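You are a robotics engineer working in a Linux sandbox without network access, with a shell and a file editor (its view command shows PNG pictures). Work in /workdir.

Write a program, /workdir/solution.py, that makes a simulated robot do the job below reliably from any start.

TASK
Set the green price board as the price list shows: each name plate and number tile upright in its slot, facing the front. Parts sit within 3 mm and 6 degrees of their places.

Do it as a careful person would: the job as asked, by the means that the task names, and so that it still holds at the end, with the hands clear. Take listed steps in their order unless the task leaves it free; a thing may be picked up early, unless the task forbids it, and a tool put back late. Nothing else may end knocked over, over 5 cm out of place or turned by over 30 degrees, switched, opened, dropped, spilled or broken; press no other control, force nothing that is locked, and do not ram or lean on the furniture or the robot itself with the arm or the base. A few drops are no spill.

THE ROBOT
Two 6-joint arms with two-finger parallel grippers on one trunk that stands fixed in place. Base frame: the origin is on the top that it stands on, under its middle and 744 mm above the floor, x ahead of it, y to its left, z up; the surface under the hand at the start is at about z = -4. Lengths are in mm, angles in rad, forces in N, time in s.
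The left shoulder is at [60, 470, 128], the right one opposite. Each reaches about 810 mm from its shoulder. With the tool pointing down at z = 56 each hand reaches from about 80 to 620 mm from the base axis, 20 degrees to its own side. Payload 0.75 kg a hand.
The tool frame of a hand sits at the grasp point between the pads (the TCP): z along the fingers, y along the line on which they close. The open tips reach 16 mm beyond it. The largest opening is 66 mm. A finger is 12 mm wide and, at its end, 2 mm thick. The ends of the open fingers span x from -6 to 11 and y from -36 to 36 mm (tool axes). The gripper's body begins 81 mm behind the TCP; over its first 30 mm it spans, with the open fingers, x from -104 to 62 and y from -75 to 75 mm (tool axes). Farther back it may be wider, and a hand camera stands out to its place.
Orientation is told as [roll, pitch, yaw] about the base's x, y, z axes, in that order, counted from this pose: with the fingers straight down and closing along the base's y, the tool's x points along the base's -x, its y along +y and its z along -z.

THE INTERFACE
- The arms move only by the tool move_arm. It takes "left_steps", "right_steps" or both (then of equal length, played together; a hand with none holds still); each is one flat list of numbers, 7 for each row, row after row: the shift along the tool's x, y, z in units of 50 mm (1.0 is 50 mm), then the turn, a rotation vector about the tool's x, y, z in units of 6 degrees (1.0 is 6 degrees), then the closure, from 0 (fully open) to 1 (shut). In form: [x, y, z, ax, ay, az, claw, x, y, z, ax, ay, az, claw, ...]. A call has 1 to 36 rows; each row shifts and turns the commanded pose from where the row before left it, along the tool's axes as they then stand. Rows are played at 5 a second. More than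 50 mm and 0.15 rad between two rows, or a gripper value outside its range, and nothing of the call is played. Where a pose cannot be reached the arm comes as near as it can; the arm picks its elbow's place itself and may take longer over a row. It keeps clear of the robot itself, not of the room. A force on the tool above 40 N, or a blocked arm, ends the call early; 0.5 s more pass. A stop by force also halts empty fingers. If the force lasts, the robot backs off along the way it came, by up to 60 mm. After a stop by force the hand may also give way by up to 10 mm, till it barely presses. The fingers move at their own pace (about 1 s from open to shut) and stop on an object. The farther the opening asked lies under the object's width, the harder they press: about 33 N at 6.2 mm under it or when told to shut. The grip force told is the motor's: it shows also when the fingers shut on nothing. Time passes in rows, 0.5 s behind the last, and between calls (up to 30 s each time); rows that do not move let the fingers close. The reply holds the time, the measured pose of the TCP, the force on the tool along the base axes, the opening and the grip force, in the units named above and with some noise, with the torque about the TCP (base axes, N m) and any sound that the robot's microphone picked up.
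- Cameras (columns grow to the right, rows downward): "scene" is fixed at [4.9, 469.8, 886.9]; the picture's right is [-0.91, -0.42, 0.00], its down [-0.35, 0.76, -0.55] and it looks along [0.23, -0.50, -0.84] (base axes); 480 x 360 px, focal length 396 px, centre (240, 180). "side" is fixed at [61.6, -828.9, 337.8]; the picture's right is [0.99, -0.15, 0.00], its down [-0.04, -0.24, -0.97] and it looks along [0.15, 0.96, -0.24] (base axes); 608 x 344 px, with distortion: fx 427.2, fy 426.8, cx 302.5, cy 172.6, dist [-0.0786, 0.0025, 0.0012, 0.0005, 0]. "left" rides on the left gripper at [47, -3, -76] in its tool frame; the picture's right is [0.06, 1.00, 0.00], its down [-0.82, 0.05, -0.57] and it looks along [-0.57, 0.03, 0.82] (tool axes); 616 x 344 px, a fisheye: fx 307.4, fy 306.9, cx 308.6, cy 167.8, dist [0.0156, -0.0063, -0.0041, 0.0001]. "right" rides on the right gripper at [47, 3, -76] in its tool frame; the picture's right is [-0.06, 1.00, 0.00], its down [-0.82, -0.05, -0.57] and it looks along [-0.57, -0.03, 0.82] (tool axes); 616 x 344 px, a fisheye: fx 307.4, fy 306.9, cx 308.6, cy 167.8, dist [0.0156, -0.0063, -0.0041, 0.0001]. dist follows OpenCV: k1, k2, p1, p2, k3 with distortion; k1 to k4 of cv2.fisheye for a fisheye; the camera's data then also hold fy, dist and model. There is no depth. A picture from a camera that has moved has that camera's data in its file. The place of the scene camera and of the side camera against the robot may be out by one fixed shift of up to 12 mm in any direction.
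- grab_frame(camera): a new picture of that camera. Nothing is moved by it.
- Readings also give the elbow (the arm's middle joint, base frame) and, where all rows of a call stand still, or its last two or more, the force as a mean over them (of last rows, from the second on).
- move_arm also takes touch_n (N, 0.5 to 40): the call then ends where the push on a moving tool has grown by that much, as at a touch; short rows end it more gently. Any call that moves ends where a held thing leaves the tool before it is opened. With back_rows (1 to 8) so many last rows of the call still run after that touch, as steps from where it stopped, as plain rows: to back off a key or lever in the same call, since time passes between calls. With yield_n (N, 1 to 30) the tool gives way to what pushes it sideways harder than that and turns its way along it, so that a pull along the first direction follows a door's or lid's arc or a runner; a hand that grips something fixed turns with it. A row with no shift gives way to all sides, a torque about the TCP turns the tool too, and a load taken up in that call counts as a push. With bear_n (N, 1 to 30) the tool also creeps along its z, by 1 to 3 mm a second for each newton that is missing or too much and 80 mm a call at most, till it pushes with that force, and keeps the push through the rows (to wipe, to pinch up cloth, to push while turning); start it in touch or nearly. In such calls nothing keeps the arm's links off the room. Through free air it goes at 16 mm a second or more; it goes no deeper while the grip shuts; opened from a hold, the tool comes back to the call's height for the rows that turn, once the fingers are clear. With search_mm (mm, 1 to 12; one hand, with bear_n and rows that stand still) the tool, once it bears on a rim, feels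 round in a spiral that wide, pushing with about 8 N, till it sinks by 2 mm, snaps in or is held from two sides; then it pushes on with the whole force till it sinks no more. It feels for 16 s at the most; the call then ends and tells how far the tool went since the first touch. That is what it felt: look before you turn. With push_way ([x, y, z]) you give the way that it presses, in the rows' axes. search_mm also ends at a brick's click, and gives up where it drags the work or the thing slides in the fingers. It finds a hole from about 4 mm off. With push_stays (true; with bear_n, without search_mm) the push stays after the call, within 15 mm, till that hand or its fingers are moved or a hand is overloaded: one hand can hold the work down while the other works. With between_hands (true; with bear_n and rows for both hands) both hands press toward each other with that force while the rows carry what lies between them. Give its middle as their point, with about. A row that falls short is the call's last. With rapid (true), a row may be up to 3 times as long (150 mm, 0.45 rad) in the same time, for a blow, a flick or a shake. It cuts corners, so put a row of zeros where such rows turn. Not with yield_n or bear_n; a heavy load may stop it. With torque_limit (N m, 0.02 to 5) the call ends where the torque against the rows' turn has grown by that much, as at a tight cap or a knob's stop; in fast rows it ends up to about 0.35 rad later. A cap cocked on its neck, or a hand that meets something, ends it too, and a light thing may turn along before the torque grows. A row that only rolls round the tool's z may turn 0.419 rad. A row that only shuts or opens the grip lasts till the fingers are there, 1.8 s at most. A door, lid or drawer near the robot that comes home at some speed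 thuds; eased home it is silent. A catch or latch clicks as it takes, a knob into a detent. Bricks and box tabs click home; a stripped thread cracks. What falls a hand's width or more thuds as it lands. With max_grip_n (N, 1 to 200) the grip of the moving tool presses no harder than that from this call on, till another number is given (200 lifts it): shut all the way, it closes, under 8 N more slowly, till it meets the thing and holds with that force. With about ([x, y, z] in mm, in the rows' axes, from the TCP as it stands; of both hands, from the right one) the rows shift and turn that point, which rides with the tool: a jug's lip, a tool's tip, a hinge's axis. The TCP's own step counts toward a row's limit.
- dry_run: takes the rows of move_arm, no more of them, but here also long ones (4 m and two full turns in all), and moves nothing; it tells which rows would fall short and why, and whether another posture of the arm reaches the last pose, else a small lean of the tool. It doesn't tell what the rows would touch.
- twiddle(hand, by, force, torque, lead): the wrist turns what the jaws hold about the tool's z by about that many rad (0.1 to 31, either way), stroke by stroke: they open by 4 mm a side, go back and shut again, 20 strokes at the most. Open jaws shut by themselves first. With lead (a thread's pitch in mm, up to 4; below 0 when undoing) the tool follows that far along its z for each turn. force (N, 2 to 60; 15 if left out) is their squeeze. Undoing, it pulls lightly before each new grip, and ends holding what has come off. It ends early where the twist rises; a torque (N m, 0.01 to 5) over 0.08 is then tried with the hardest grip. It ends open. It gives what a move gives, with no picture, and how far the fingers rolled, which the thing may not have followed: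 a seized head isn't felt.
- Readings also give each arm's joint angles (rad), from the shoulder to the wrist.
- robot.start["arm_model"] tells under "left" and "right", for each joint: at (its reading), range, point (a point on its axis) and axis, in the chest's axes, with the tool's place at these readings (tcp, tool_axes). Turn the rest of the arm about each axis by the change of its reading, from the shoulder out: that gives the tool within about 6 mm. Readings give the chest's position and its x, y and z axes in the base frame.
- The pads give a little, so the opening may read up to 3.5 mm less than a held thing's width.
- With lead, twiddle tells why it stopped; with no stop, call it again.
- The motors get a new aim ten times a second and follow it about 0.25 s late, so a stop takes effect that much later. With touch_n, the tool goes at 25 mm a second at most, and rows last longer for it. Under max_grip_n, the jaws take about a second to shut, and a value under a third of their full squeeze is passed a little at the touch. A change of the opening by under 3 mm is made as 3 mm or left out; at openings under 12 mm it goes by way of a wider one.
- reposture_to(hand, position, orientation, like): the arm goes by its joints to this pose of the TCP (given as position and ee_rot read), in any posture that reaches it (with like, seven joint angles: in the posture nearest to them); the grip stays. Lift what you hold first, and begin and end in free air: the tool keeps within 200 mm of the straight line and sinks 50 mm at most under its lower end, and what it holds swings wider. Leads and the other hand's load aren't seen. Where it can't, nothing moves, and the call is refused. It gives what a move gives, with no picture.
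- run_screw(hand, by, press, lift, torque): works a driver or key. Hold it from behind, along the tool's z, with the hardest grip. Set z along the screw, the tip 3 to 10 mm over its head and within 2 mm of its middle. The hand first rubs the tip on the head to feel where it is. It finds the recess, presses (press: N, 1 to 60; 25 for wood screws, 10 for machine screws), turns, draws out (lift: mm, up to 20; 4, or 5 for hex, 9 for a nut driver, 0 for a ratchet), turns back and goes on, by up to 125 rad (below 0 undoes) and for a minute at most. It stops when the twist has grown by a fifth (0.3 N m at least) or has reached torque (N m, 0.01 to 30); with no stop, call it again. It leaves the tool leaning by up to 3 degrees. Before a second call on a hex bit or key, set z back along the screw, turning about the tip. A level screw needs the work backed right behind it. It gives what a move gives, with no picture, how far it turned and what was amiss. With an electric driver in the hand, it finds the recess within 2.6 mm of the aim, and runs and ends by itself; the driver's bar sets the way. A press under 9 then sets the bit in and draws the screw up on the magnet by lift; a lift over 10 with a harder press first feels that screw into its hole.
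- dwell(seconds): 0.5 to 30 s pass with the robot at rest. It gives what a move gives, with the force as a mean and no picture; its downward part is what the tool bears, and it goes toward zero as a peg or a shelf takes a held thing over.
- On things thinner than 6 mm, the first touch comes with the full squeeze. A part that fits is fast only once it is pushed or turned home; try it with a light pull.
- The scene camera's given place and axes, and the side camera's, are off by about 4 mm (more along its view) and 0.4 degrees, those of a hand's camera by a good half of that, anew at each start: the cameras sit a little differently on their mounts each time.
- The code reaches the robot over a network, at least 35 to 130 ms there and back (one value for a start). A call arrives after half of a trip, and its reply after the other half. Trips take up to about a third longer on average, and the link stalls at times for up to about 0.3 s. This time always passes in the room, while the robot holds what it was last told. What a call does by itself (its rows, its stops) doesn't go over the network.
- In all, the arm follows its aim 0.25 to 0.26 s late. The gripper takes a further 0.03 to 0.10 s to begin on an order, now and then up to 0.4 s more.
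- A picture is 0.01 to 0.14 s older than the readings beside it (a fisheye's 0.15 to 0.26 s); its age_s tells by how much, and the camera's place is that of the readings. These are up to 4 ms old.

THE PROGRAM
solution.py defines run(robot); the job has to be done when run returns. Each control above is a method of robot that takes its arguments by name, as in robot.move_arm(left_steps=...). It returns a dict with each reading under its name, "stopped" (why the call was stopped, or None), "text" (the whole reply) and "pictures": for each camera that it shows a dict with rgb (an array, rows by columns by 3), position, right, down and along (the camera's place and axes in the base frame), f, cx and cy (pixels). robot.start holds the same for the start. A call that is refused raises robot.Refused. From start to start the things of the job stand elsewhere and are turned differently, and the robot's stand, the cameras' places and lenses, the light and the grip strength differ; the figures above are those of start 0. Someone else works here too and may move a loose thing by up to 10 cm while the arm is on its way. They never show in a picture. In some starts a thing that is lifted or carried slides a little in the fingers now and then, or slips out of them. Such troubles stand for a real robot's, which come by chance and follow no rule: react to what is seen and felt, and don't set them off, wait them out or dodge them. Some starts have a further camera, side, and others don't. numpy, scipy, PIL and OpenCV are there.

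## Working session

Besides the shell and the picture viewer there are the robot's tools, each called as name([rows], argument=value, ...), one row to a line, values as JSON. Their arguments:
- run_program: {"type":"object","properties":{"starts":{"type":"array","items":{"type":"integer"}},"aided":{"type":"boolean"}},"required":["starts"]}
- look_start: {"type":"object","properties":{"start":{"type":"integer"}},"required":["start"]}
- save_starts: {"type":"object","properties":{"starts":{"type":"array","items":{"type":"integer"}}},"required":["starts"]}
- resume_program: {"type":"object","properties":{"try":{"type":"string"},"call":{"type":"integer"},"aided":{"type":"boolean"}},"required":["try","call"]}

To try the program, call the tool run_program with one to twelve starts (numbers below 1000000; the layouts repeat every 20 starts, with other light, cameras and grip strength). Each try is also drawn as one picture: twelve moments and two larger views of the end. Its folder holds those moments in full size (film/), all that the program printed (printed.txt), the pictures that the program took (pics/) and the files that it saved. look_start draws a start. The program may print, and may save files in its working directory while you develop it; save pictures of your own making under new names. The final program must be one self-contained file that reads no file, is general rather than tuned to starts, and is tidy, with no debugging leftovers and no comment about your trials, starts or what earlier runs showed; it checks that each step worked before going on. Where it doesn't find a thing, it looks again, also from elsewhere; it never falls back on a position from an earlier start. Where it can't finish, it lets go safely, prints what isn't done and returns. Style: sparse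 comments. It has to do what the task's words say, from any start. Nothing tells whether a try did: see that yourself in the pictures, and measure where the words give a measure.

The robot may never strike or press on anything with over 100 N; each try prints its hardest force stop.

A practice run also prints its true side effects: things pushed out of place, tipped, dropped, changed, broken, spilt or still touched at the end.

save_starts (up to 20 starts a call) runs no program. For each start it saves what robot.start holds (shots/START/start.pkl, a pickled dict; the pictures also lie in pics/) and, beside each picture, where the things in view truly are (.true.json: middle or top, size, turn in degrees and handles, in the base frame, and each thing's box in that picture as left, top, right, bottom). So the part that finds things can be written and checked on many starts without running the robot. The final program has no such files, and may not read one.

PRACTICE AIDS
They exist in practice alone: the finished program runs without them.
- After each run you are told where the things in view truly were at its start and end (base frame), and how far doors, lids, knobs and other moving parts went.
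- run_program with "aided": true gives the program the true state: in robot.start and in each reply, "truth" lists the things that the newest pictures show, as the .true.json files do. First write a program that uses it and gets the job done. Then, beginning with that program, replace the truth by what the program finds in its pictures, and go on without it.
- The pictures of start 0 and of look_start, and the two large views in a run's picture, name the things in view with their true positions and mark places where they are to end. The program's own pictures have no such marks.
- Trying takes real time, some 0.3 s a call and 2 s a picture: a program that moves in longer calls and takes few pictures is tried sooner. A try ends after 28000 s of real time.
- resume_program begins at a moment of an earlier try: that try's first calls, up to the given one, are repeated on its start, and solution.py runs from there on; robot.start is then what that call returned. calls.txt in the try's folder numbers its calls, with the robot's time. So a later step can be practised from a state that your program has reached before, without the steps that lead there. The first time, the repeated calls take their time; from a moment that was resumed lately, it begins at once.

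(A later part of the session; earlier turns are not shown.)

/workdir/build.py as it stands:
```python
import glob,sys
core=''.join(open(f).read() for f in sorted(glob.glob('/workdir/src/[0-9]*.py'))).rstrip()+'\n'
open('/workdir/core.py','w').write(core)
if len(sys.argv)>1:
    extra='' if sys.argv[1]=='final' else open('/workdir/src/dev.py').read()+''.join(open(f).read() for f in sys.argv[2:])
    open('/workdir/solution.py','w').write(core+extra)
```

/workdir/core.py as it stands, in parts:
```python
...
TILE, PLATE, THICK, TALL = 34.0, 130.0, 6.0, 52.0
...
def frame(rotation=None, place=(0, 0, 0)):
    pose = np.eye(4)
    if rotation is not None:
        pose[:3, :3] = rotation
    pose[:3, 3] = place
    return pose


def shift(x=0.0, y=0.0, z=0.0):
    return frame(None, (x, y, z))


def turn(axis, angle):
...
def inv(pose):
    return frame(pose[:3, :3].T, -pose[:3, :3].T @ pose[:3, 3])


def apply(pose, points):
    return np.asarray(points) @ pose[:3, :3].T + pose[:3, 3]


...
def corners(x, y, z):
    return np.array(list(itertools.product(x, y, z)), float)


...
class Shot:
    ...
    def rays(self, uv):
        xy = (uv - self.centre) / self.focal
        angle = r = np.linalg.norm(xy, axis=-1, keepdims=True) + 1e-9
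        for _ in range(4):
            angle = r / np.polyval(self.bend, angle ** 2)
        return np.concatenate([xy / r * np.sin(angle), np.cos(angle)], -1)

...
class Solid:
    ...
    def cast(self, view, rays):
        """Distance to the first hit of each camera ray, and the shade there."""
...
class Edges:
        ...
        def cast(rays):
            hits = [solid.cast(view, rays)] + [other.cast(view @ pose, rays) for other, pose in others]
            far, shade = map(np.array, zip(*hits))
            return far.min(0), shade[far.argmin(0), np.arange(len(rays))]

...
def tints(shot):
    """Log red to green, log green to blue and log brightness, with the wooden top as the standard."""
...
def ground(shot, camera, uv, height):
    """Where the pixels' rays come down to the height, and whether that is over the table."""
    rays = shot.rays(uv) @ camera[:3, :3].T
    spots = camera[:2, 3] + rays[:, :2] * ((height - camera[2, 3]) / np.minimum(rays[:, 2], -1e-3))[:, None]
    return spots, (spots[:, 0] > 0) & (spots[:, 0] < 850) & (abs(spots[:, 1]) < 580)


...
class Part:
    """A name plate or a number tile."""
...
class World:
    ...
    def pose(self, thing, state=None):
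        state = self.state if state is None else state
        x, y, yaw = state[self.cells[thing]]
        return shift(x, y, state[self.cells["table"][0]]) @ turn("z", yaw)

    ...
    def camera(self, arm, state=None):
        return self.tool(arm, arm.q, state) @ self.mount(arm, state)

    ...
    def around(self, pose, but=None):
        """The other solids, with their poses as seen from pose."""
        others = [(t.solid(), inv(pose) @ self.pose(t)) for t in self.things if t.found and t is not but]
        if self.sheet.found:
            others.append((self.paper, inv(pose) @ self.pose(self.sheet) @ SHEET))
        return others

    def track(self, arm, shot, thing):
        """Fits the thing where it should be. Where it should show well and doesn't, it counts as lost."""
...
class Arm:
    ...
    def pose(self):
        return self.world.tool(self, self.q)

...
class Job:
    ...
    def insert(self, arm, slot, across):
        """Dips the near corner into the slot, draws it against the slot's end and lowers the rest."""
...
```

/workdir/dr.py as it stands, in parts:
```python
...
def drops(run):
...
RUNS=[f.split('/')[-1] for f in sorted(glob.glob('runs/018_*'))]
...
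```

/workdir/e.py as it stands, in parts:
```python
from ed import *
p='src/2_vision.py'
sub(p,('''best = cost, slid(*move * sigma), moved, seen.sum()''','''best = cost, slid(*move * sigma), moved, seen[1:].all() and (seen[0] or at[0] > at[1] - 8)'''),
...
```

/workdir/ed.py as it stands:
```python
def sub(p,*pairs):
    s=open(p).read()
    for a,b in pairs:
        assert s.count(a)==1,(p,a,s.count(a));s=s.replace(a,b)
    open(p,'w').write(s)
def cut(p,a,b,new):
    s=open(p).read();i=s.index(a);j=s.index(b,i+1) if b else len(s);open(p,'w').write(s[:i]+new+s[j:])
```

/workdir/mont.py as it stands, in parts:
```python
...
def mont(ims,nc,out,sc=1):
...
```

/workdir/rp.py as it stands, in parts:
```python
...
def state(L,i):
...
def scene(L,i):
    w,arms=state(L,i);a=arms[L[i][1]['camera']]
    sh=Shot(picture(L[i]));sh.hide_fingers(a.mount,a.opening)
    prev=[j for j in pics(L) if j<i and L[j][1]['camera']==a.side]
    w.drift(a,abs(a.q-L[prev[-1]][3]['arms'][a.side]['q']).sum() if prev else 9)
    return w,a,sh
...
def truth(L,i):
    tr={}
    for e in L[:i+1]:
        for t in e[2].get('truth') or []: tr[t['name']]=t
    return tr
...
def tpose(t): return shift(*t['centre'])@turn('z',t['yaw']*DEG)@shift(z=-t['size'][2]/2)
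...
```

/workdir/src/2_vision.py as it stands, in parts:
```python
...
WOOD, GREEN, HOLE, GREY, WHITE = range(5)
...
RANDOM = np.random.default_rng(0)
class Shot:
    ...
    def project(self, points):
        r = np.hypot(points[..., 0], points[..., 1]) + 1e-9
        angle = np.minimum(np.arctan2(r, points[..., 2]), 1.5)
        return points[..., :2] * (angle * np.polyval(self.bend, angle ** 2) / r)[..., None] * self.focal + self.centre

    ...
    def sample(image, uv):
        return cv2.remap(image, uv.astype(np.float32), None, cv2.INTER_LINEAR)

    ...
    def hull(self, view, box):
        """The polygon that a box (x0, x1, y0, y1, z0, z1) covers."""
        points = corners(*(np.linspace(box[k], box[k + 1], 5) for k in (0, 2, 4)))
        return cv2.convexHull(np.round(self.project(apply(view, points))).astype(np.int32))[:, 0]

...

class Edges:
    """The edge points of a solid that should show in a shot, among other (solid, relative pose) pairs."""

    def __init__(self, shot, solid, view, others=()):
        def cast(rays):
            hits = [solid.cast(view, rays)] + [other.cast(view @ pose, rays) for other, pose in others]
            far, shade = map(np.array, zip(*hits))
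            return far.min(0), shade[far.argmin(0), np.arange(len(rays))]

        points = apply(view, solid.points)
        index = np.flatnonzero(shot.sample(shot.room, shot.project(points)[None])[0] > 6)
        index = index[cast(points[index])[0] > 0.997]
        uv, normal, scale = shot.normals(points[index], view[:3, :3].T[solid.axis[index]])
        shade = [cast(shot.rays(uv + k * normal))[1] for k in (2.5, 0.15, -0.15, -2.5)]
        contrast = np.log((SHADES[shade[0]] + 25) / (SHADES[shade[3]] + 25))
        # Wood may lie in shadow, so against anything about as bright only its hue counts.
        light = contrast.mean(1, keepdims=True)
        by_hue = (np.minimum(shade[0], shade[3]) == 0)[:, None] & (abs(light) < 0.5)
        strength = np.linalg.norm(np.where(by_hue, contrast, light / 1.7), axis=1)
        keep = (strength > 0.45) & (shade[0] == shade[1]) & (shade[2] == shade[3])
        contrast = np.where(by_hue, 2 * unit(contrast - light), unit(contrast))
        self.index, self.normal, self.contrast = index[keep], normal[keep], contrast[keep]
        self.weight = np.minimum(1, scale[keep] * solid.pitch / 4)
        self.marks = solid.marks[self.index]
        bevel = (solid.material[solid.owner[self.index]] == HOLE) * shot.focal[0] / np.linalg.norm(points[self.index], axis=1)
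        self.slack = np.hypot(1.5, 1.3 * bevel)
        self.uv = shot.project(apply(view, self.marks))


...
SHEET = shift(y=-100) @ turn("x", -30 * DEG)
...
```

View /workdir/v/m.png

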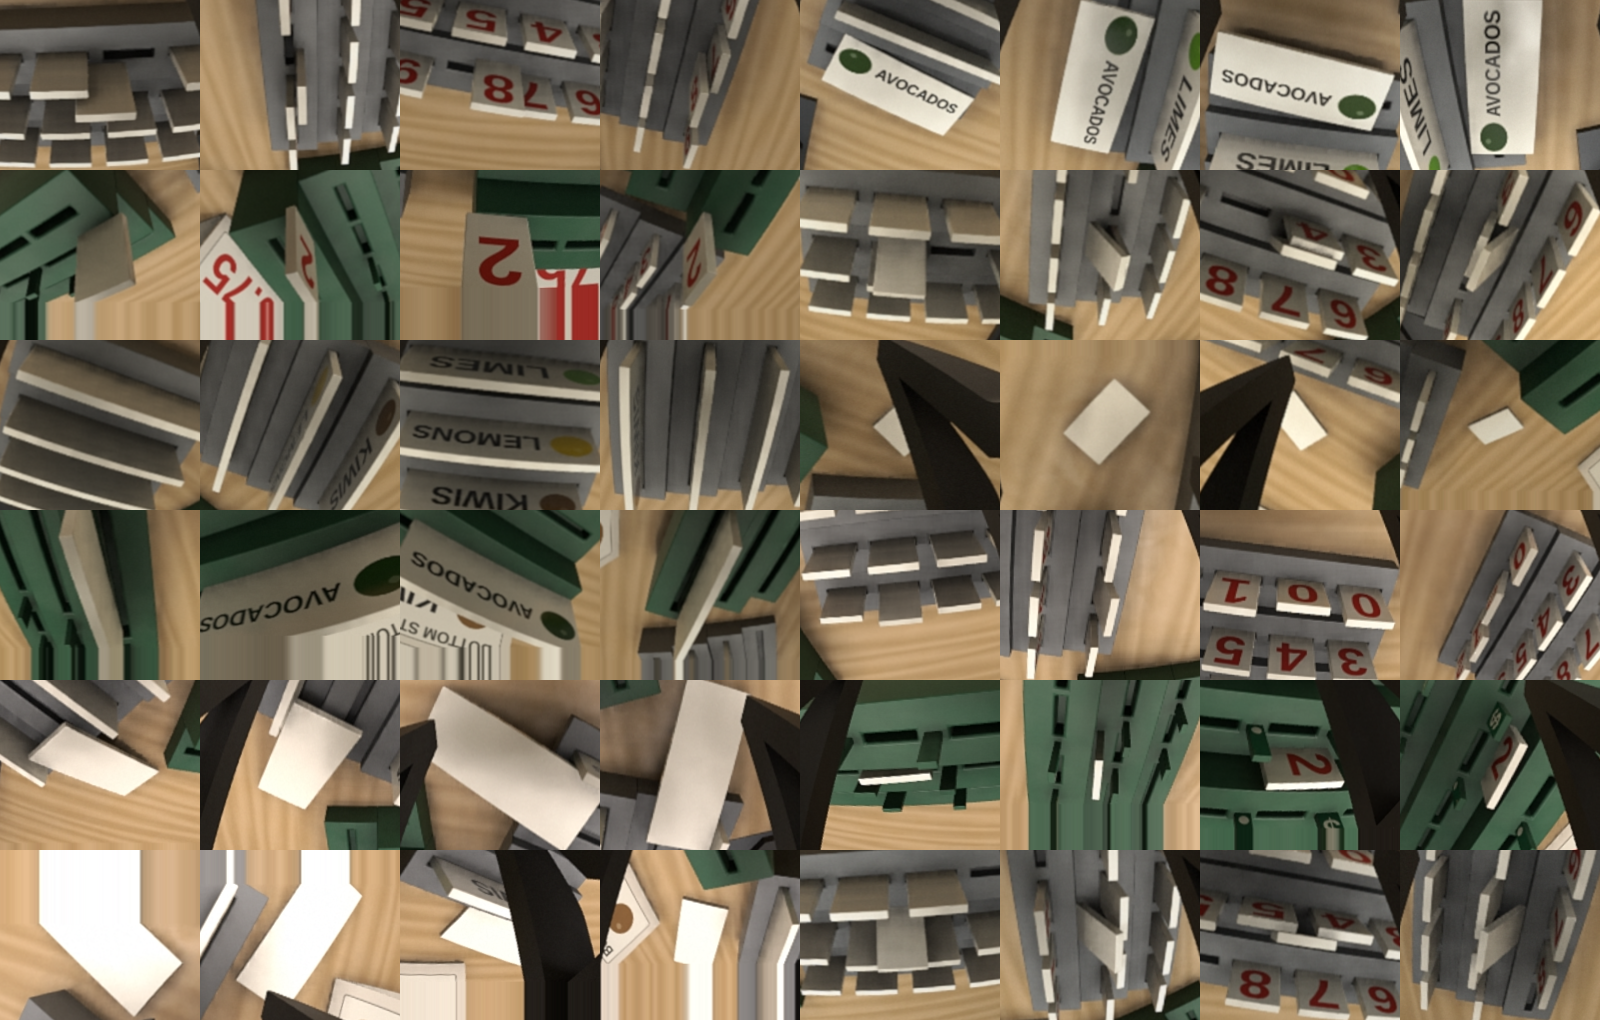

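```bash
cd /workdir && cat > /tmp/a.py <<'EOF'
import sys;sys.path.insert(0,'/workdir')
from dr import *
S={}
for run in RUNS:
    for run,L,ii,wd,spot,t in drops(run)[::2]:
        for i in ii[::2]:
            w,a,sh=scene(L,i)
            for th in w.things: w.track(a,sh,th);th.found=True
            cam=w.camera(a);f=np.dstack(tints(sh))[::2,::2]
            uv=np.dstack(np.indices(sh.mask.shape)[::-1])[::2,::2];rays=sh.rays(uv.reshape(-1,2))
            hits=[s.cast(p,rays) for s,p in w.around(cam)];far,shade=map(np.array,zip(*hits));k=far.argmin(0)
            shade=shade[k,np.arange(len(rays))];shade[(k==3)&(shade>0)]=10
            shade[(shade==0)&~ground(sh,cam,uv.reshape(-1,2),0)[1]]=11
            shade=shade.reshape(uv.shape[:2])
            for c in range(11):
                m=ndimage.binary_erosion(shade==c)&(sh.room[::2,::2]>4)
                if m.sum()>40: S.setdefault(c,[]).append(np.percentile(f[m],[10,50,90],axis=0))
for c in sorted(S):
    a=np.array(S[c]);print(c,len(a),'med',np.median(a[:,1],0),'sd of med',a[:,1].std(0),'p10',np.median(a[:,0]-a[:,1],0),'p90',np.median(a[:,2]-a[:,1],0))
EOF
python3 /tmp/a.py
```

```text
0 24 med [ 0.23  0.34 -0.01] sd of med [0.01 0.01 0.03] p10 [-0.03 -0.06 -0.34] p90 [0.02 0.05 0.15]
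2 24 med [-0.13  0.46 -1.29] sd of med [0.17 0.05 0.21] p10 [-0.08 -0.05 -0.2 ] p90 [0.13 0.03 0.13]
3 23 med [-0.2   0.25 -0.33] sd of med [0.04 0.02 0.11] p10 [-0.06 -0.02 -0.15] p90 [0.05 0.03 0.1 ]
5 24 med [-0.25  0.28 -1.67] sd of med [0.22 0.13 0.54] p10 [-0.15 -0.12 -0.51] p90 [0.25 0.09 0.66]
6 21 med [ 0.16  0.22 -1.01] sd of med [0.05 0.08 0.25] p10 [-0.02 -0.03 -0.11] p90 [0.03 0.03 0.13]
7 24 med [ 0.07  0.07 -0.47] sd of med [0.01 0.01 0.11] p10 [-0.01 -0.01 -0.22] p90 [0.01 0.02 0.22]
8 23 med [ 0.14  0.18 -0.52] sd of med [0.02 0.02 0.17] p10 [-0.04 -0.03 -0.37] p90 [0.15 0.06 0.33]
9 20 med [0.09 0.12 0.32] sd of med [0.01 0.02 0.12] p10 [-0.02 -0.02 -0.27] p90 [0.01 0.02 0.13]
10 15 med [0.1  0.13 0.32] sd of med [0.02 0.01 0.1 ] p10 [-0.02 -0.01 -0.65] p90 [0.39 0.03 0.08]
```

```bash
cd /workdir && git status 2>/dev/null | head -1; mv src/6_task.py src/7_task.py; cat > src/6_stray.py <<'EOF'
# ---------------------------------------------------------------- fallen parts

class Relief:
    """The height of the known things over the table, by the millimetre."""

    def __init__(self, world):
        self.map = np.full((1300, 1000), world.level, np.float32)
        for thing in world.things:
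            solid = thing.solid()
            holes = solid.material == HOLE
            for k in np.argsort(solid.high[:, 2]):
                outline = apply(shift(y=650) @ world.pose(thing), corners(*np.c_[solid.low[k], solid.high[k]]))
                cv2.fillConvexPoly(self.map, np.rint(outline[[1, 3, 7, 5], :2]).astype(np.int32),
                                   outline[1, 2] - holes[k] * thing.slots[0].depth)
        self.core = cv2.erode(self.map, np.ones((3, 3)))

    @staticmethod
    def above(heights, points):
        x, y = np.clip(np.rint(points[..., :2] + [0, 650]), 0, [999, 1299]).astype(int).T
        return points[..., 2] - heights[y, x].T


class Trace:
    """For each pixel of a shot, the odds that it shows a dim, half lit or bright white that isn't accounted for."""

    WHITES = np.linspace((8.0, 0.2, -2.1), (5.2, 0.1, 1.3), 3)

    def __init__(self, world, arm, shot):
        self.shot, self.camera = shot, world.camera(arm)
        warm, yellow, light = tints(shot)
        colour = np.dstack([(warm + yellow) / 0.04, (warm - 0.7 * yellow) / 0.06, light / 0.25])
        uv = np.dstack(np.indices(light.shape)[::-1])[::2, ::2] + 0.5
        far, shade = np.array([first_hits(world.around(self.camera), shot.rays(row)) for row in uv]).transpose(1, 0, 2)
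        self.far, shade = (np.kron(v, np.ones((2, 2))).astype(np.float32) for v in (np.minimum(far, 2000), shade))
        usual = np.zeros_like(colour)
        for kind in np.unique(shade[shot.room > 0]):
            usual[shade == kind] = np.median(colour[(shade == kind) & (shot.room > 0)], axis=0)
        strange = colour - np.clip(colour, cv2.erode(usual, np.ones((5, 5))), cv2.dilate(usual, np.ones((5, 5))))
        odds = (np.clip(np.linalg.norm(strange, axis=2), 1.3, 4)[..., None]
                - np.clip(np.linalg.norm(colour[:, :, None] - self.WHITES, axis=3), 1.3, 4))
        usable = (shot.room > 2).astype(np.uint8)
        cv2.fillPoly(usable, [shot.hull(inv(self.camera) @ world.pose(world.sheet) @ SHEET, (-225, 225, -8, 8, -5, 320))], 0)
        self.odds = (odds * usable[..., None]).astype(np.float32)

    def at(self, points):
        seen = apply(inv(self.camera), points).astype(np.float32)
        uv = self.shot.project(seen)
        shown = np.linalg.norm(seen, axis=-1) < self.shot.sample(self.far, uv) + 2
        return self.shot.sample(self.odds, uv) * shown[..., None]

    def cover(self, middles, turns, size, pitch):
        """The odds summed over the area that a box shows, for each of its poses."""
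        eye, total = np.einsum("ni,nij->nj", self.camera[:3, 3] - middles, turns), 0
        for axis in range(3):
            counts = np.where(np.arange(3) == axis, 1, np.ceil(size / pitch + 0.5))
            grid = corners(*((np.arange(n) + 0.5) / n - 0.5 for n in counts)) * size
            normal = turns[:, :, axis] * np.sign(eye[:, axis:axis + 1])
            odds = self.at(grid @ turns.transpose(0, 2, 1) + (middles + normal * size[axis] / 2)[:, None]).mean(1)
            mix = np.maximum(0, 1 - abs(2 * np.clip(1.2 * normal[:, 2:], 0, 1) - np.arange(3)))
            facing = np.maximum(0, abs(eye[:, axis]) - size[axis] / 2) / np.linalg.norm(eye, axis=1)
            total += (odds * mix).sum(1) * facing * size.prod() / size[axis]
        return total


def locate(world, traces, part):
    """The pose of a part that lies somewhere, but for half turns about its axes, and how clearly it shows."""
    size, relief = np.array([part.width, THICK, TALL]), Relief(world)
    body = corners(np.linspace(-0.5, 0.5, 9), [-0.5, 0.5], np.linspace(-0.5, 0.5, 9)) * size

    def score(middles, turns, pitch):
        room = relief.above(relief.core, body @ turns.transpose(0, 2, 1) + middles[:, None])
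        cover = sum(trace.cover(middles, turns, size, pitch) for trace in traces) / (part.width * TALL)
        return cover + 2 * np.clip(room + 1, -3, 0).mean(1) - 0.02 * np.maximum(room.min(1) - 1, 0)

    points = RANDOM.random((600, 600, 3)) ** [1, 1, 1.6] * [800, 1100, 150] + [0, -550, world.level + 3]
    odds = sum(trace.at(points).max(2) for trace in traces) * (relief.above(relief.core, points) < 60)
    middles = np.repeat(points.reshape(-1, 3)[np.argsort(-odds.ravel())[:300]], 20, axis=0)
    angles = RANDOM.integers(4, size=middles.shape) * 90 + RANDOM.normal(size=middles.shape) * [5, 25, 90]
    turns = Rotation.from_euler("yxz", angles, degrees=True).as_matrix()
    middles += (turns @ (RANDOM.uniform(-0.5, 0.5, middles.shape) * size)[..., None])[..., 0]
    scores = score(middles, turns, 10)
    for count, stride in zip(np.geomspace(60, 2, 40).astype(int), np.geomspace(8, 0.3, 40)):
        best = np.repeat(np.argsort(-scores)[:count], 40)
        steps = RANDOM.normal(0, stride, (len(best), 6)) * (RANDOM.random((len(best), 6)) < 0.5)
        steps[::40] = 0
        middles = middles[best] + (turns[best] @ steps[:, :3, None])[..., 0]
        turns = turns[best] @ Rotation.from_rotvec(steps[:, 3:] / [25, part.width / 2, part.width / 2]).as_matrix()
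        scores = score(middles, turns, 2.5 + stride)
        best = scores.reshape(count, 40).argmax(1) + 40 * np.arange(count)
        middles, turns, scores = middles[best], turns[best], scores[best]
    return frame(turns[scores.argmax()], middles[scores.argmax()]) @ shift(z=-TALL / 2), scores.max()


EOF
cat > /tmp/e1.py <<'EOF'
import sys;sys.path.insert(0,'/workdir')
from ed import *
sub('src/2_vision.py',('''class Edges:
''','''def first_hits(solids, rays):
    """Distance and shade of the nearest of the (solid, view) pairs along each ray."""
    far, shade = map(np.array, zip(*(solid.cast(view, rays) for solid, view in solids)))
    return far.min(0), shade[far.argmin(0), np.arange(len(rays))]


class Edges:
'''),('''        def cast(rays):
            hits = [solid.cast(view, rays)] + [other.cast(view @ pose, rays) for other, pose in others]
            far, shade = map(np.array, zip(*hits))
            return far.min(0), shade[far.argmin(0), np.arange(len(rays))]

''','''        solids = [(solid, view)] + [(other, view @ pose) for other, pose in others]
'''),('cast(points[index])[0]','first_hits(solids, points[index])[0]'),('[cast(shot.rays(uv + k * normal))[1]','[first_hits(solids, shot.rays(uv + k * normal))[1]'))
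EOF
python3 /tmp/e1.py; python3 build.py; cat > loc.py <<'EOF'
from dr import *
import time
def wire(im,sh,view,wd,off=(0,0),sc=1):
    c=corners([-wd/2,wd/2],[-3,3],[0,52])
    for i in range(8):
        for b in(1,2,4):
            if not i&b:
                uv=sh.project(apply(view,np.linspace(c[i],c[i|b],8)))
                cv2.polylines(im,[np.round(((uv-off+.5)*sc-.5)*8).astype(np.int32)],False,(255,0,255),1,cv2.LINE_AA,3)
def panel(tr,P,wd,c):
    u=np.round(tr.shot.project(apply(inv(tr.camera),c)));off=u-[99.5,84.5]
    a=cv2.getRectSubPix(tr.shot.rgb[...,::-1].astype(np.uint8),(200,170),tuple(map(float,u)))
    b=cv2.getRectSubPix((128+45*tr.odds).astype(np.uint8),(200,170),tuple(map(float,u)))
    wire(a,tr.shot,inv(tr.camera)@P,wd,off);return [a,b]
def traces(L,ii):
    T=[]
    for i in ii:
        w,a,sh=scene(L,i)
        for th in w.things: w.track(a,sh,th);th.found=True
        T.append(Trace(w,a,sh))
    return w,T
if __name__=='__main__':
    D=[d for run in RUNS for d in drops(run)];ims=[]
    for k in map(int,sys.argv[1:]) if sys.argv[1:] else range(len(D)):
        run,L,ii,wd,spot,t=D[k];t0=time.time()
        w,T=traces(L,ii);t1=time.time()
        P,s=locate(w,T,Part(wd));c=apply(P,[0,0,26])
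        G=tpose(truth(L,ii[-1])['price board'])@inv(w.pose(w.board))
        print(k,run[-2:],wd,f's{s:.1f}',t and (apply(G,c)-t['centre']).round(1),round(np.degrees(np.arccos(abs(P[2,2])))),t and t['tilt'],t and round((np.degrees(np.arctan2(*(G@P)[1::-1,0]))-t['yaw']+90)%180-90),f'{t1-t0:.0f}+{time.time()-t1:.0f}s')
        for tr in T: ims+=panel(tr,P,wd,np.array(t['centre']) if t else spot)
    mont(ims[:56],8,'v/m.png')
EOF
python3 loc.py
```

```text
0 40 34.0 s4.3 [206.4 177.1 -46.3] 82 0 19 2+1s
1 40 130.0 s3.9 [-1.   0.6 -0.5] 89 90 0 2+3s
2 40 34.0 s2.7 [183.6  12.7 -91.3] 61 0 34 2+1s
3 41 34.0 s2.1 [345.6 -17.2 -22. ] 40 25 16 2+1s
4 41 130.0 s1.5 None 25 None None 2+3s
5 41 34.0 s7.2 [-1.8 -0.9  0.6] 89 90 -1 2+1s
6 41 130.0 s1.2 [ 0.1 -1.4 -0.5] 2 0 0 2+3s
7 43 34.0 s3.5 None 81 None None 2+1s
8 43 130.0 s6.6 [ 2.   1.7 -0.6] 90 90 -1 2+3s
9 43 34.0 s1.9 [-253.4   11.4  -59.1] 90 90 37 2+1s
10 43 130.0 s3.4 [-240.7  -93.8   18.7] 90 90 2 3+3s
11 44 34.0 s5.6 [201.6 135.7 -34.6] 81 28 19 2+1s
12 44 130.0 s0.3 [-100.7   47.6  -11.4] 25 10 19 2+3s
13 44 34.0 s6.1 [ 2.4  0.3 -0.4] 89 90 0 2+1s
14 44 130.0 s1.7 [-371.6  -53.5  -68.3] 26 0 -17 2+3s
15 46 34.0 s2.8 [ 0.5 -0.2  0.9] 54 53 1 2+1s
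16 46 130.0 s0.6 [-185.3 -224.7   26.9] 87 5 -89 2+3s
17 46 34.0 s6.7 [-0.4 -0.3 -0.2] 90 90 0 2+1s
18 46 130.0 s8.3 [-1.3 -0.1 -0.8] 90 90 0 2+3s
19 48 34.0 s3.9 [-27.6 -26.6 -12.4] 89 9 -26 2+1s
20 48 130.0 s0.5 [-165.2 -213.   -29.3] 25 0 88 2+3s
21 48 34.0 s2.5 [-207.3  100.3  -22.2] 67 24 -11 2+1s
22 48 130.0 s3.2 [-0.8  0.9  0.1] 0 0 0 3+3s
```

View /workdir/v/m.png

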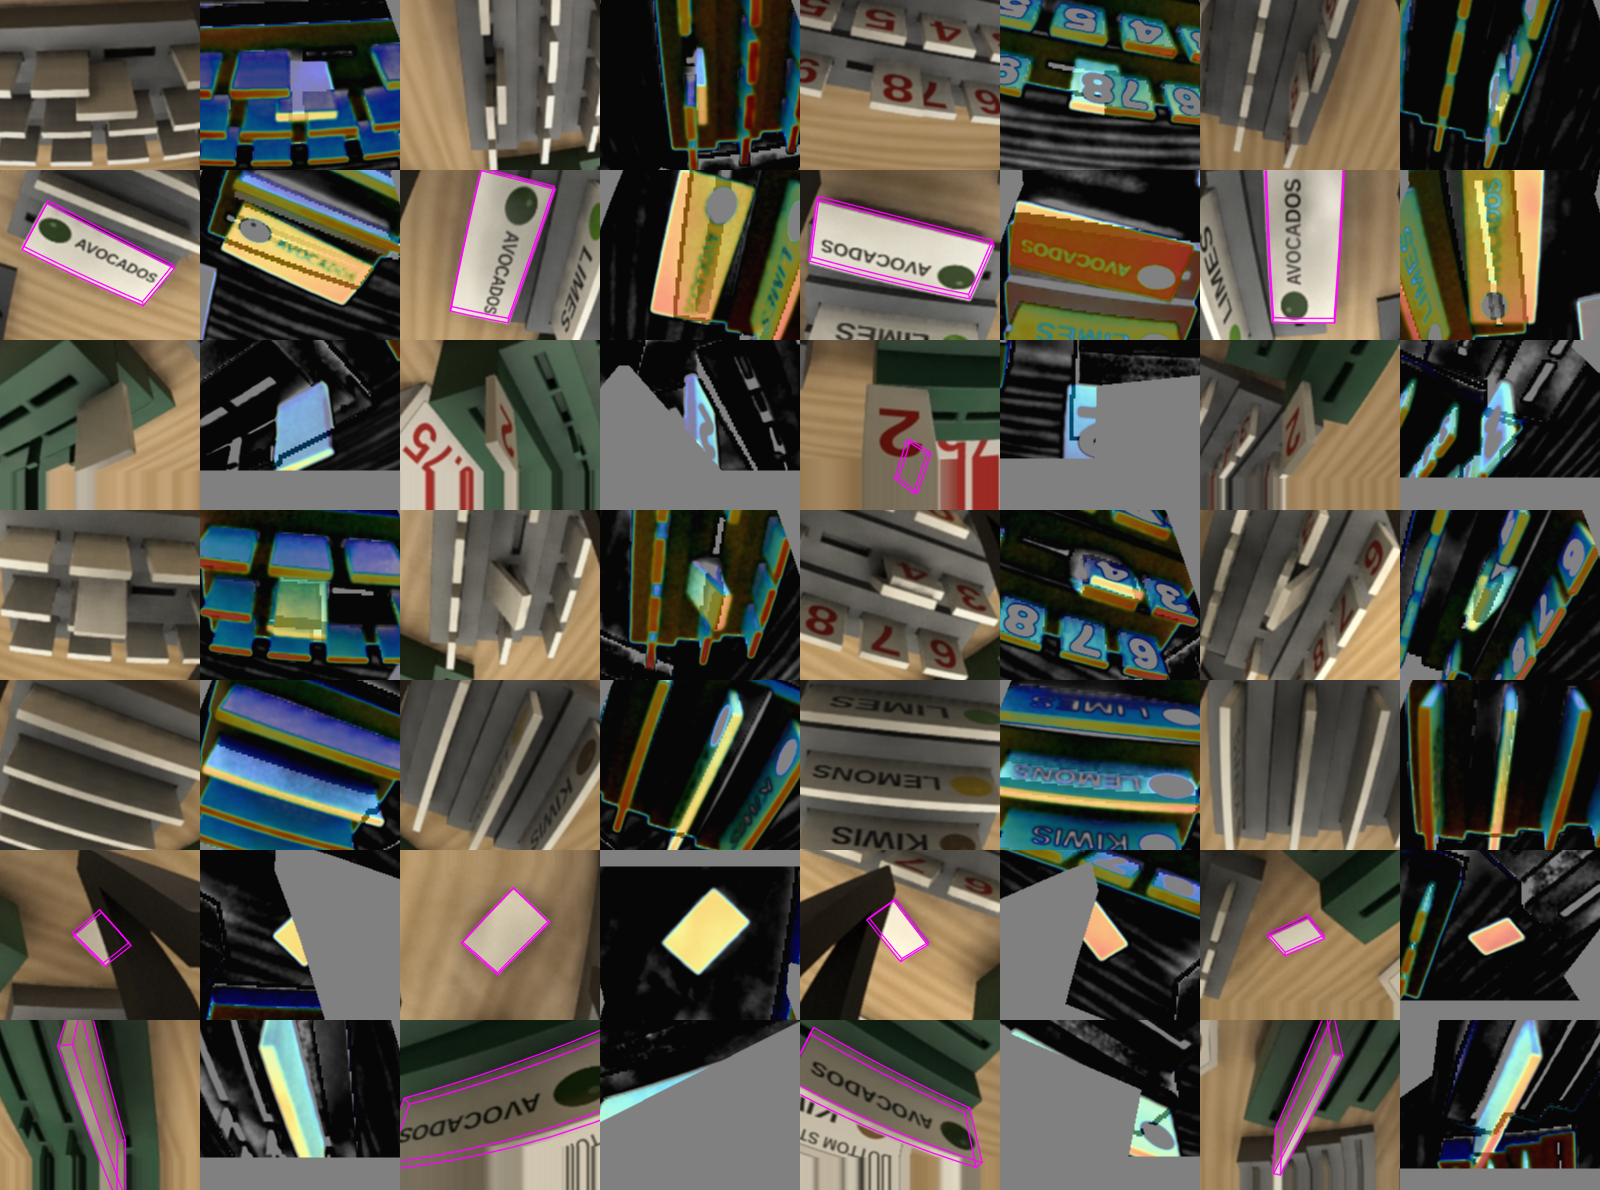

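```bash
cd /workdir && cat > /tmp/e1.py <<'EOF'
import sys;sys.path.insert(0,'/workdir')
from ed import *
p='src/6_stray.py'
sub(p,('''    WHITES = np.linspace((8.0, 0.2, -2.1), (5.2, 0.1, 1.3), 3)
''','''    # Warmth, redness and brightness of each shade, in units of their scatter.
    USUAL = np.array([(14.2, -0.1, 0), (14.2, -0.1, 0), (8, -7.5, -5.2), (1.2, -6.3, -1.3), (1, -7.5, -6.7),
                      (1, -7.5, -6.7), (9.5, 0.1, -4), (3.5, 0.3, -1.9), (8, 0.2, -2.1), (5.2, 0.1, 1.3)])
'''),
('''        self.far, shade = (np.kron(v, np.ones((2, 2))).astype(np.float32) for v in (np.minimum(far, 2000), shade))
        usual = np.zeros_like(colour)
        for kind in np.unique(shade[shot.room > 0]):
            usual[shade == kind] = np.median(colour[(shade == kind) & (shot.room > 0)], axis=0)
''','''        self.far, shade = (np.kron(v, np.ones((2, 2))).astype(np.float32) for v in (np.minimum(far, 2000), shade))
        usual = self.USUAL[shade.astype(int)]
'''),
('self.WHITES','np.linspace(*self.USUAL[-2:], 3)'),
('''        self.core = cv2.erode(''','''        easel = apply(shift(y=650) @ world.pose(world.sheet), corners([-215, 215], [-95, 110], [0]))
        cv2.fillConvexPoly(self.map, np.rint(easel[[0, 1, 3, 2], :2]).astype(np.int32), 260)
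        for y in (180, 650, 1120):
            cv2.circle(self.map, (20, y), 80, 160, -1)
        self.core = cv2.erode('''),
('(relief.above(relief.core, points) < 60)','(abs(relief.above(relief.core, points) - 30) < 30)'),
('''        return cover + 2 * np.clip(room + 1, -3, 0).mean(1)''','''        return cover + np.clip(room + 1, -10, 0).mean(1)'''))
EOF
python3 /tmp/e1.py; python3 build.py; python3 loc.py; python3 - <<'EOF'
import sys;sys.path.insert(0,'/workdir')
from loc import *
D=[d for run in RUNS for d in drops(run)];ims=[]
for k,j in((0,0),(11,1),(16,2),(21,2)):
    run,L,ii,wd,spot,t=D[k];w,T=traces(L,ii[j:j+1]);tr=T[0]
    ims+=[tr.shot.rgb[...,::-1].astype(np.uint8),(128+45*tr.odds).astype(np.uint8)]
mont(ims,2,'v/m2.png')
EOF
```

```text
0 40 34.0 s3.6 [179.  160.2 -29. ] 86 0 41 2+1s
1 40 130.0 s6.7 [-0.4  0.8 -0.1] 90 90 0 2+3s
2 40 34.0 s2.2 [0.1 0.3 0.2] 0 0 1 2+1s
3 41 34.0 s1.6 [304.8 -33.2   3.1] 34 25 40 2+1s
4 41 130.0 s1.1 None 25 None None 2+3s
5 41 34.0 s7.2 [-1.9 -1.   0.5] 89 90 -1 2+1s
6 41 130.0 s1.2 [ 0.1 -1.4 -0.3] 1 0 0 2+3s
7 43 34.0 s3.1 None 90 None None 2+1s
8 43 130.0 s6.9 [ 2.4  2.2 -0.2] 90 90 -1 2+3s
9 43 34.0 s2.3 [ 0.6  0.2 -0.2] 90 90 0 2+1s
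10 43 130.0 s3.9 [-240.4  -93.5   19. ] 90 90 2 2+3s
11 44 34.0 s4.1 [163.8 116.1  -7. ] 85 28 23 2+1s
12 44 130.0 s1.3 [-2.   1.6 -0.6] 11 10 0 2+3s
13 44 34.0 s6.2 [ 2.2  0.3 -0.2] 90 90 0 2+1s
14 44 130.0 s1.8 [ 0.3  0.4 -0.1] 2 0 0 2+3s
15 46 34.0 s2.4 [-0.1 -0.5  0.2] 52 53 -1 2+1s
16 46 130.0 s1.8 [-0.7  0.1  0.4] 5 5 0 2+3s
17 46 34.0 s6.7 [-0.4 -0.5 -0.1] 90 90 0 2+1s
18 46 130.0 s8.3 [-1.1 -0.  -0.8] 90 90 0 2+3s
19 48 34.0 s4.2 [-27.8 -26.5 -12.4] 89 9 -26 2+1s
20 48 130.0 s0.3 [-166.4 -144.4   44.6] 72 0 -64 2+3s
21 48 34.0 s2.2 [-0.7  0.7 -0.6] 24 24 0 2+1s
22 48 130.0 s3.2 [-0.8  0.7  0.3] 0 0 0 2+3s
```

View /workdir/v/m2.png

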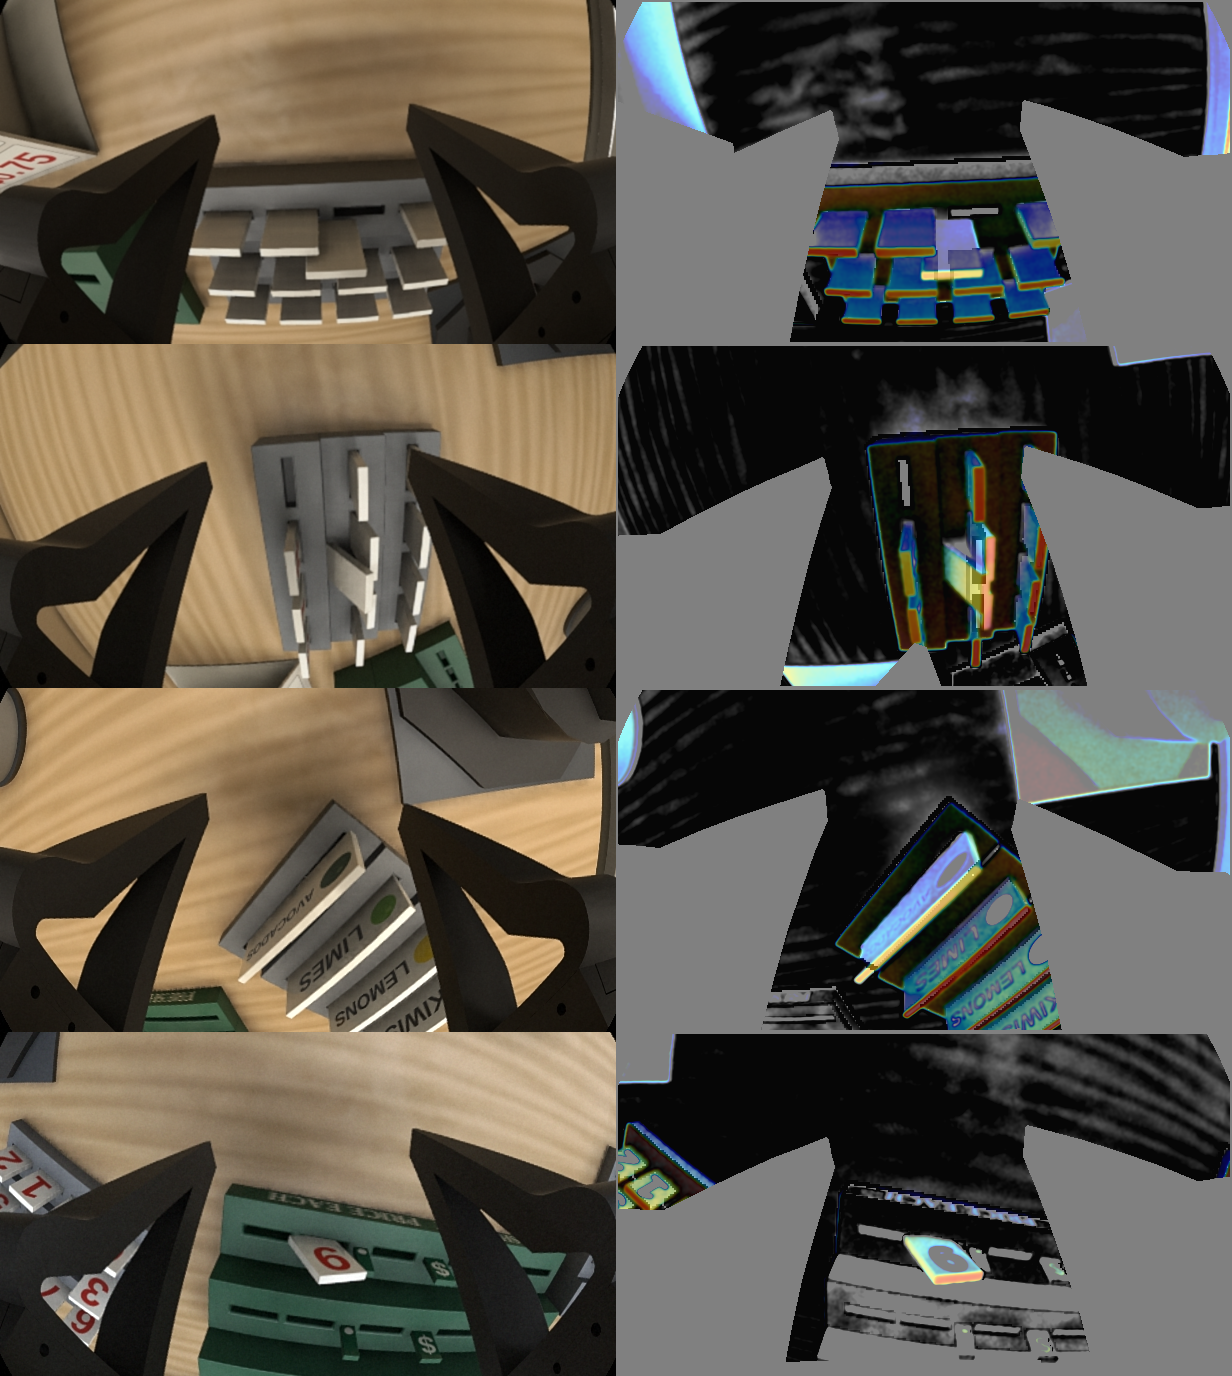

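```bash
cd /workdir && cat > /tmp/e1.py <<'EOF'
import sys;sys.path.insert(0,'/workdir')
from ed import *
p='src/6_stray.py'
cut(p,'        strange = colour - np.clip','    def at(self','''        strange = colour - np.clip(colour, cv2.erode(usual, np.ones((5, 5))), cv2.dilate(usual, np.ones((5, 5))))
        strange = np.linalg.norm(strange, axis=2) * (colour[..., 1] > -2.5) * (light > -1.5)
        unlike = np.linalg.norm(colour[:, :, None] - np.linspace(*self.USUAL[-2:], 3), axis=3)
        on_table = ground(shot, self.camera, uv.reshape(-1, 2), world.level)[1].reshape(far.shape)
        usable = np.kron(on_table, np.ones((2, 2), np.uint8)) * (shot.room > 2)
        easel = inv(self.camera) @ world.pose(world.sheet)
        sides = [shot.hull(easel @ turn("z", way) @ SHEET, (-220, 220, -6, 6, -5, 315)) for way in (0, np.pi)]
        cv2.fillConvexPoly(usable, cv2.convexHull(np.vstack(sides)), 0)
        self.odds = ((np.clip(strange, 1.3, 4)[..., None] - np.clip(unlike, 1.3, 4)) * usable[..., None]).astype(np.float32)

''')
sub(p,('def locate(world, traces, part):','def locate(world, traces, part, spot):'),
('''        return cover + np.clip(room + 1, -10, 0).mean(1)''','''        return cover * likely(middles) + np.clip(room + 1, -10, 0).mean(1)'''),
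('''    def score(middles''','''    def likely(points):
        return 1 / np.hypot(1, np.linalg.norm(points[..., :2] - spot[:2], axis=-1) / 130)

    def score(middles'''),
('for trace in traces) * (abs(','for trace in traces) * likely(points) * (abs('))
sub('loc.py',('Part(wd));','Part(wd),spot);'))
EOF
python3 /tmp/e1.py; python3 build.py; python3 loc.py; python3 - <<'EOF'
import sys;sys.path.insert(0,'/workdir')
from loc import *
D=[d for run in RUNS for d in drops(run)];ims=[]
print(truth(D[0][1],60)['price list'])
for k,j in((0,0),(11,1),(20,0),(20,1)):
    run,L,ii,wd,spot,t=D[k];w,T=traces(L,ii[j:j+1]);tr=T[0]
    ims+=[tr.shot.rgb[...,::-1].astype(np.uint8),(128+45*tr.odds).astype(np.uint8)]
mont(ims,2,'v/m2.png',.8)
EOF
```

```text
0 40 34.0 s1.7 [-0.9 -1.   0.1] 1 0 0 2+1s
1 40 130.0 s6.0 [-0.4  0.5  0.1] 90 90 0 2+3s
2 40 34.0 s2.1 [0.3 0.4 0.2] 1 0 1 2+1s
3 41 34.0 s0.4 [ -25.5 -179.5  -25.2] 60 25 65 2+1s
4 41 130.0 s0.1 None 89 None None 2+3s
5 41 34.0 s5.7 [-1.8 -0.9  0.6] 89 90 -1 2+1s
6 41 130.0 s1.1 [ 0.3 -0.9  1.1] 1 0 -1 2+3s
7 43 34.0 s2.4 None 8 None None 2+2s
8 43 130.0 s6.4 [ 2.5  2.5 -0.1] 90 90 -1 3+4s
9 43 34.0 s0.2 [-140.3  202.1  -62.6] 88 90 58 3+2s
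10 43 130.0 s2.7 [-240.4  -93.8   19. ] 90 90 2 3+4s
11 44 34.0 s1.6 [0.7 0.  0.9] 25 28 1 3+2s
12 44 130.0 s1.2 [-2.2  1.1 -0.6] 12 10 0 2+4s
13 44 34.0 s6.0 [ 2.5  0.4 -0.4] 90 90 1 3+2s
14 44 130.0 s0.6 [-2.2 -3.3 15.2] 11 0 -1 3+4s
15 46 34.0 s2.4 [ 0.4 -0.2  0.7] 54 53 1 3+2s
16 46 130.0 s1.7 [-0.7  0.2  0.5] 5 5 0 3+4s
17 46 34.0 s6.6 [-0.3 -0.3 -0.3] 90 90 1 3+2s
18 46 130.0 s7.5 [-1.   0.1 -0.7] 90 90 0 3+5s
19 48 34.0 s4.2 [-27.7 -26.8 -12.5] 89 9 -27 3+2s
20 48 130.0 s0.1 [-61.2 228.2   8.5] 81 0 46 3+4s
21 48 34.0 s0.1 [   4.6 -225.8   18.5] 39 24 23 3+2s
22 48 130.0 s2.8 [-0.9  1.   0.2] 0 0 0 4+4s
{'name': 'price list', 'centre': [525.0, 81.0, 127.0], 'size': [420.0, 193.0, 265.0], 'yaw': -96.0, 'tilt': 0, 'foot_top_z': [-6.0, 260.0]}
```

View /workdir/v/m2.png

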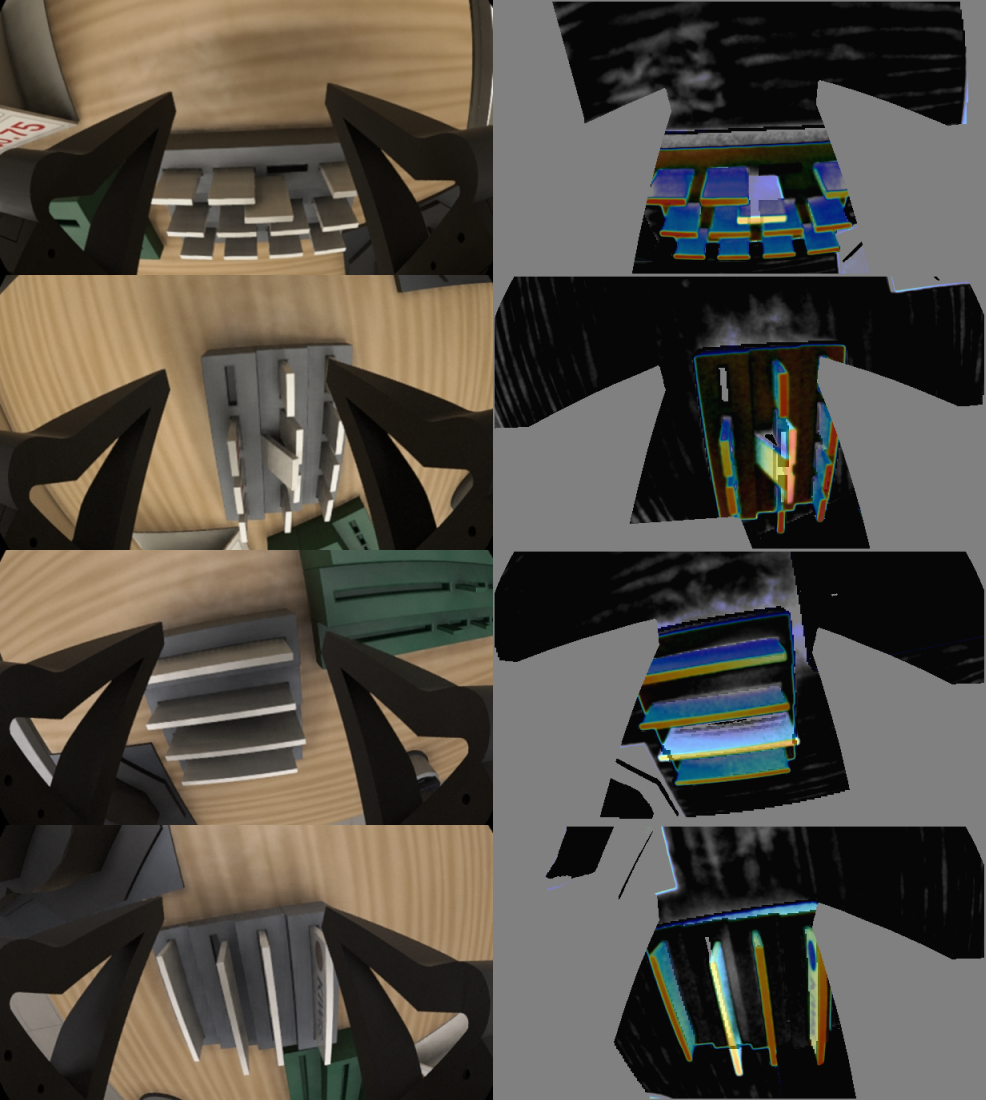

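```bash
cd /workdir && cat > /tmp/e1.py <<'EOF'
import sys;sys.path.insert(0,'/workdir')
from ed import *
p='src/6_stray.py'
sub(p,('def cover(self, middles, turns, size, pitch):','def cover(self, middles, turns, size, pitch, rigour):'),
('''[:, None]).mean(1)
            mix''','''[:, None])
            odds = np.maximum(odds, rigour * odds).mean(1)
            mix'''))
cut(p,'    def score(middles',None,'''    def score(middles, turns, stride):
        room = relief.above(relief.core, body @ turns.transpose(0, 2, 1) + middles[:, None])
        cover = sum(trace.cover(middles, turns, size, 2.5 + 1.5 * stride, min(1, 1 / stride)) for trace in traces)
        return (cover * likely(middles) / (part.width * TALL) + np.clip(room + 1 + stride, -10, 0).mean(1) / (1 + stride)
                - 0.02 * np.maximum(room.min(1) - 1, 0))

    points = RANDOM.random((600, 600, 3)) ** [1, 1, 1.6] * [800, 1100, 150] + [0, -550, world.level + 3]
    odds = sum(trace.at(points).max(2) for trace in traces) * likely(points) * (abs(relief.above(relief.core, points) - 30) < 30)
    middles = points.reshape(-1, 3)[np.argsort(-odds.ravel())[(300 * RANDOM.random(15000) ** 2).astype(int)]]
    # Parts tend to come to rest square to the things.
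    angles = RANDOM.integers(4, size=middles.shape) * np.pi / 2 + RANDOM.standard_cauchy(middles.shape) * [0.02, 0.1, 0.15]
    angles[:, 2] += RANDOM.choice([world.state[world.cells[thing][2]] for thing in world.things], len(angles))
    turns = Rotation.from_euler("yxz", angles).as_matrix()
    middles += (turns @ (RANDOM.uniform(-0.5, 0.5, middles.shape) * size)[..., None])[..., 0]
    scores = score(middles, turns, 6)
    for count, stride in zip(np.geomspace(120, 2, 40).astype(int), np.geomspace(6, 0.3, 40)):
        best = np.repeat(np.argsort(-scores)[:count], 40)
        steps = RANDOM.normal(0, stride, (len(best), 6)) * (RANDOM.random((len(best), 6)) < 0.5)
        steps[::40] = 0
        middles = middles[best] + (turns[best] @ steps[:, :3, None])[..., 0]
        turns = turns[best] @ Rotation.from_rotvec(steps[:, 3:] / [25, part.width / 2, part.width / 2]).as_matrix()
        scores = score(middles, turns, stride)
        best = scores.reshape(count, 40).argmax(1) + 40 * np.arange(count)
        middles, turns, scores = middles[best], turns[best], scores[best]
    return frame(turns[scores.argmax()], middles[scores.argmax()]) @ shift(z=-TALL / 2), scores.max()


''')
EOF
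python3 /tmp/e1.py; python3 build.py; python3 loc.py
```

```text
0 40 34.0 s1.7 [-0.9 -0.8  0.2] 2 0 0 3+3s
1 40 130.0 s6.1 [-0.6  0.7  0.1] 89 90 0 3+6s
2 40 34.0 s2.1 [0.3 0.3 0.7] 1 0 1 3+3s
3 41 34.0 s1.0 [-3.8  0.   1.2] 25 25 1 3+3s
4 41 130.0 s1.6 None 1 None None 3+6s
5 41 34.0 s5.7 [-1.9 -0.9  0.6] 89 90 -1 3+2s
6 41 130.0 s1.1 [ 0.2 -1.   0.5] 1 0 -1 3+6s
7 43 34.0 s2.4 None 8 None None 3+3s
8 43 130.0 s6.4 [ 2.4  2.3 -0.1] 90 90 -1 3+6s
9 43 34.0 s1.5 [ 0.7  0.1 -0.2] 90 90 0 3+3s
10 43 130.0 s2.7 [-240.1  -93.6   19.2] 90 90 2 3+6s
11 44 34.0 s1.6 [0.9 0.7 1.2] 26 28 1 3+3s
12 44 130.0 s1.2 [-2.1  1.3 -0.9] 11 10 0 2+6s
13 44 34.0 s6.0 [ 2.7  0.5 -0.4] 90 90 1 3+3s
14 44 130.0 s0.9 [0.3 0.1 1.5] 1 0 0 3+6s
15 46 34.0 s2.5 [ 0.5 -0.1  0.4] 54 53 1 3+3s
16 46 130.0 s1.7 [-1.2  0.7  0.8] 5 5 0 3+6s
17 46 34.0 s6.6 [-0.3 -0.6 -0.2] 90 90 0 3+3s
18 46 130.0 s7.5 [-1.   0.2 -0.9] 89 90 0 3+6s
19 48 34.0 s4.1 [-27.5 -27.  -12.4] 89 9 -28 3+3s
20 48 130.0 s0.8 [0.2 0.  0.1] 1 0 0 3+6s
21 48 34.0 s1.6 [-0.9  0.6 -0.3] 24 24 0 3+3s
22 48 130.0 s2.8 [-0.9  1.   0.5] 0 0 0 3+6s
```

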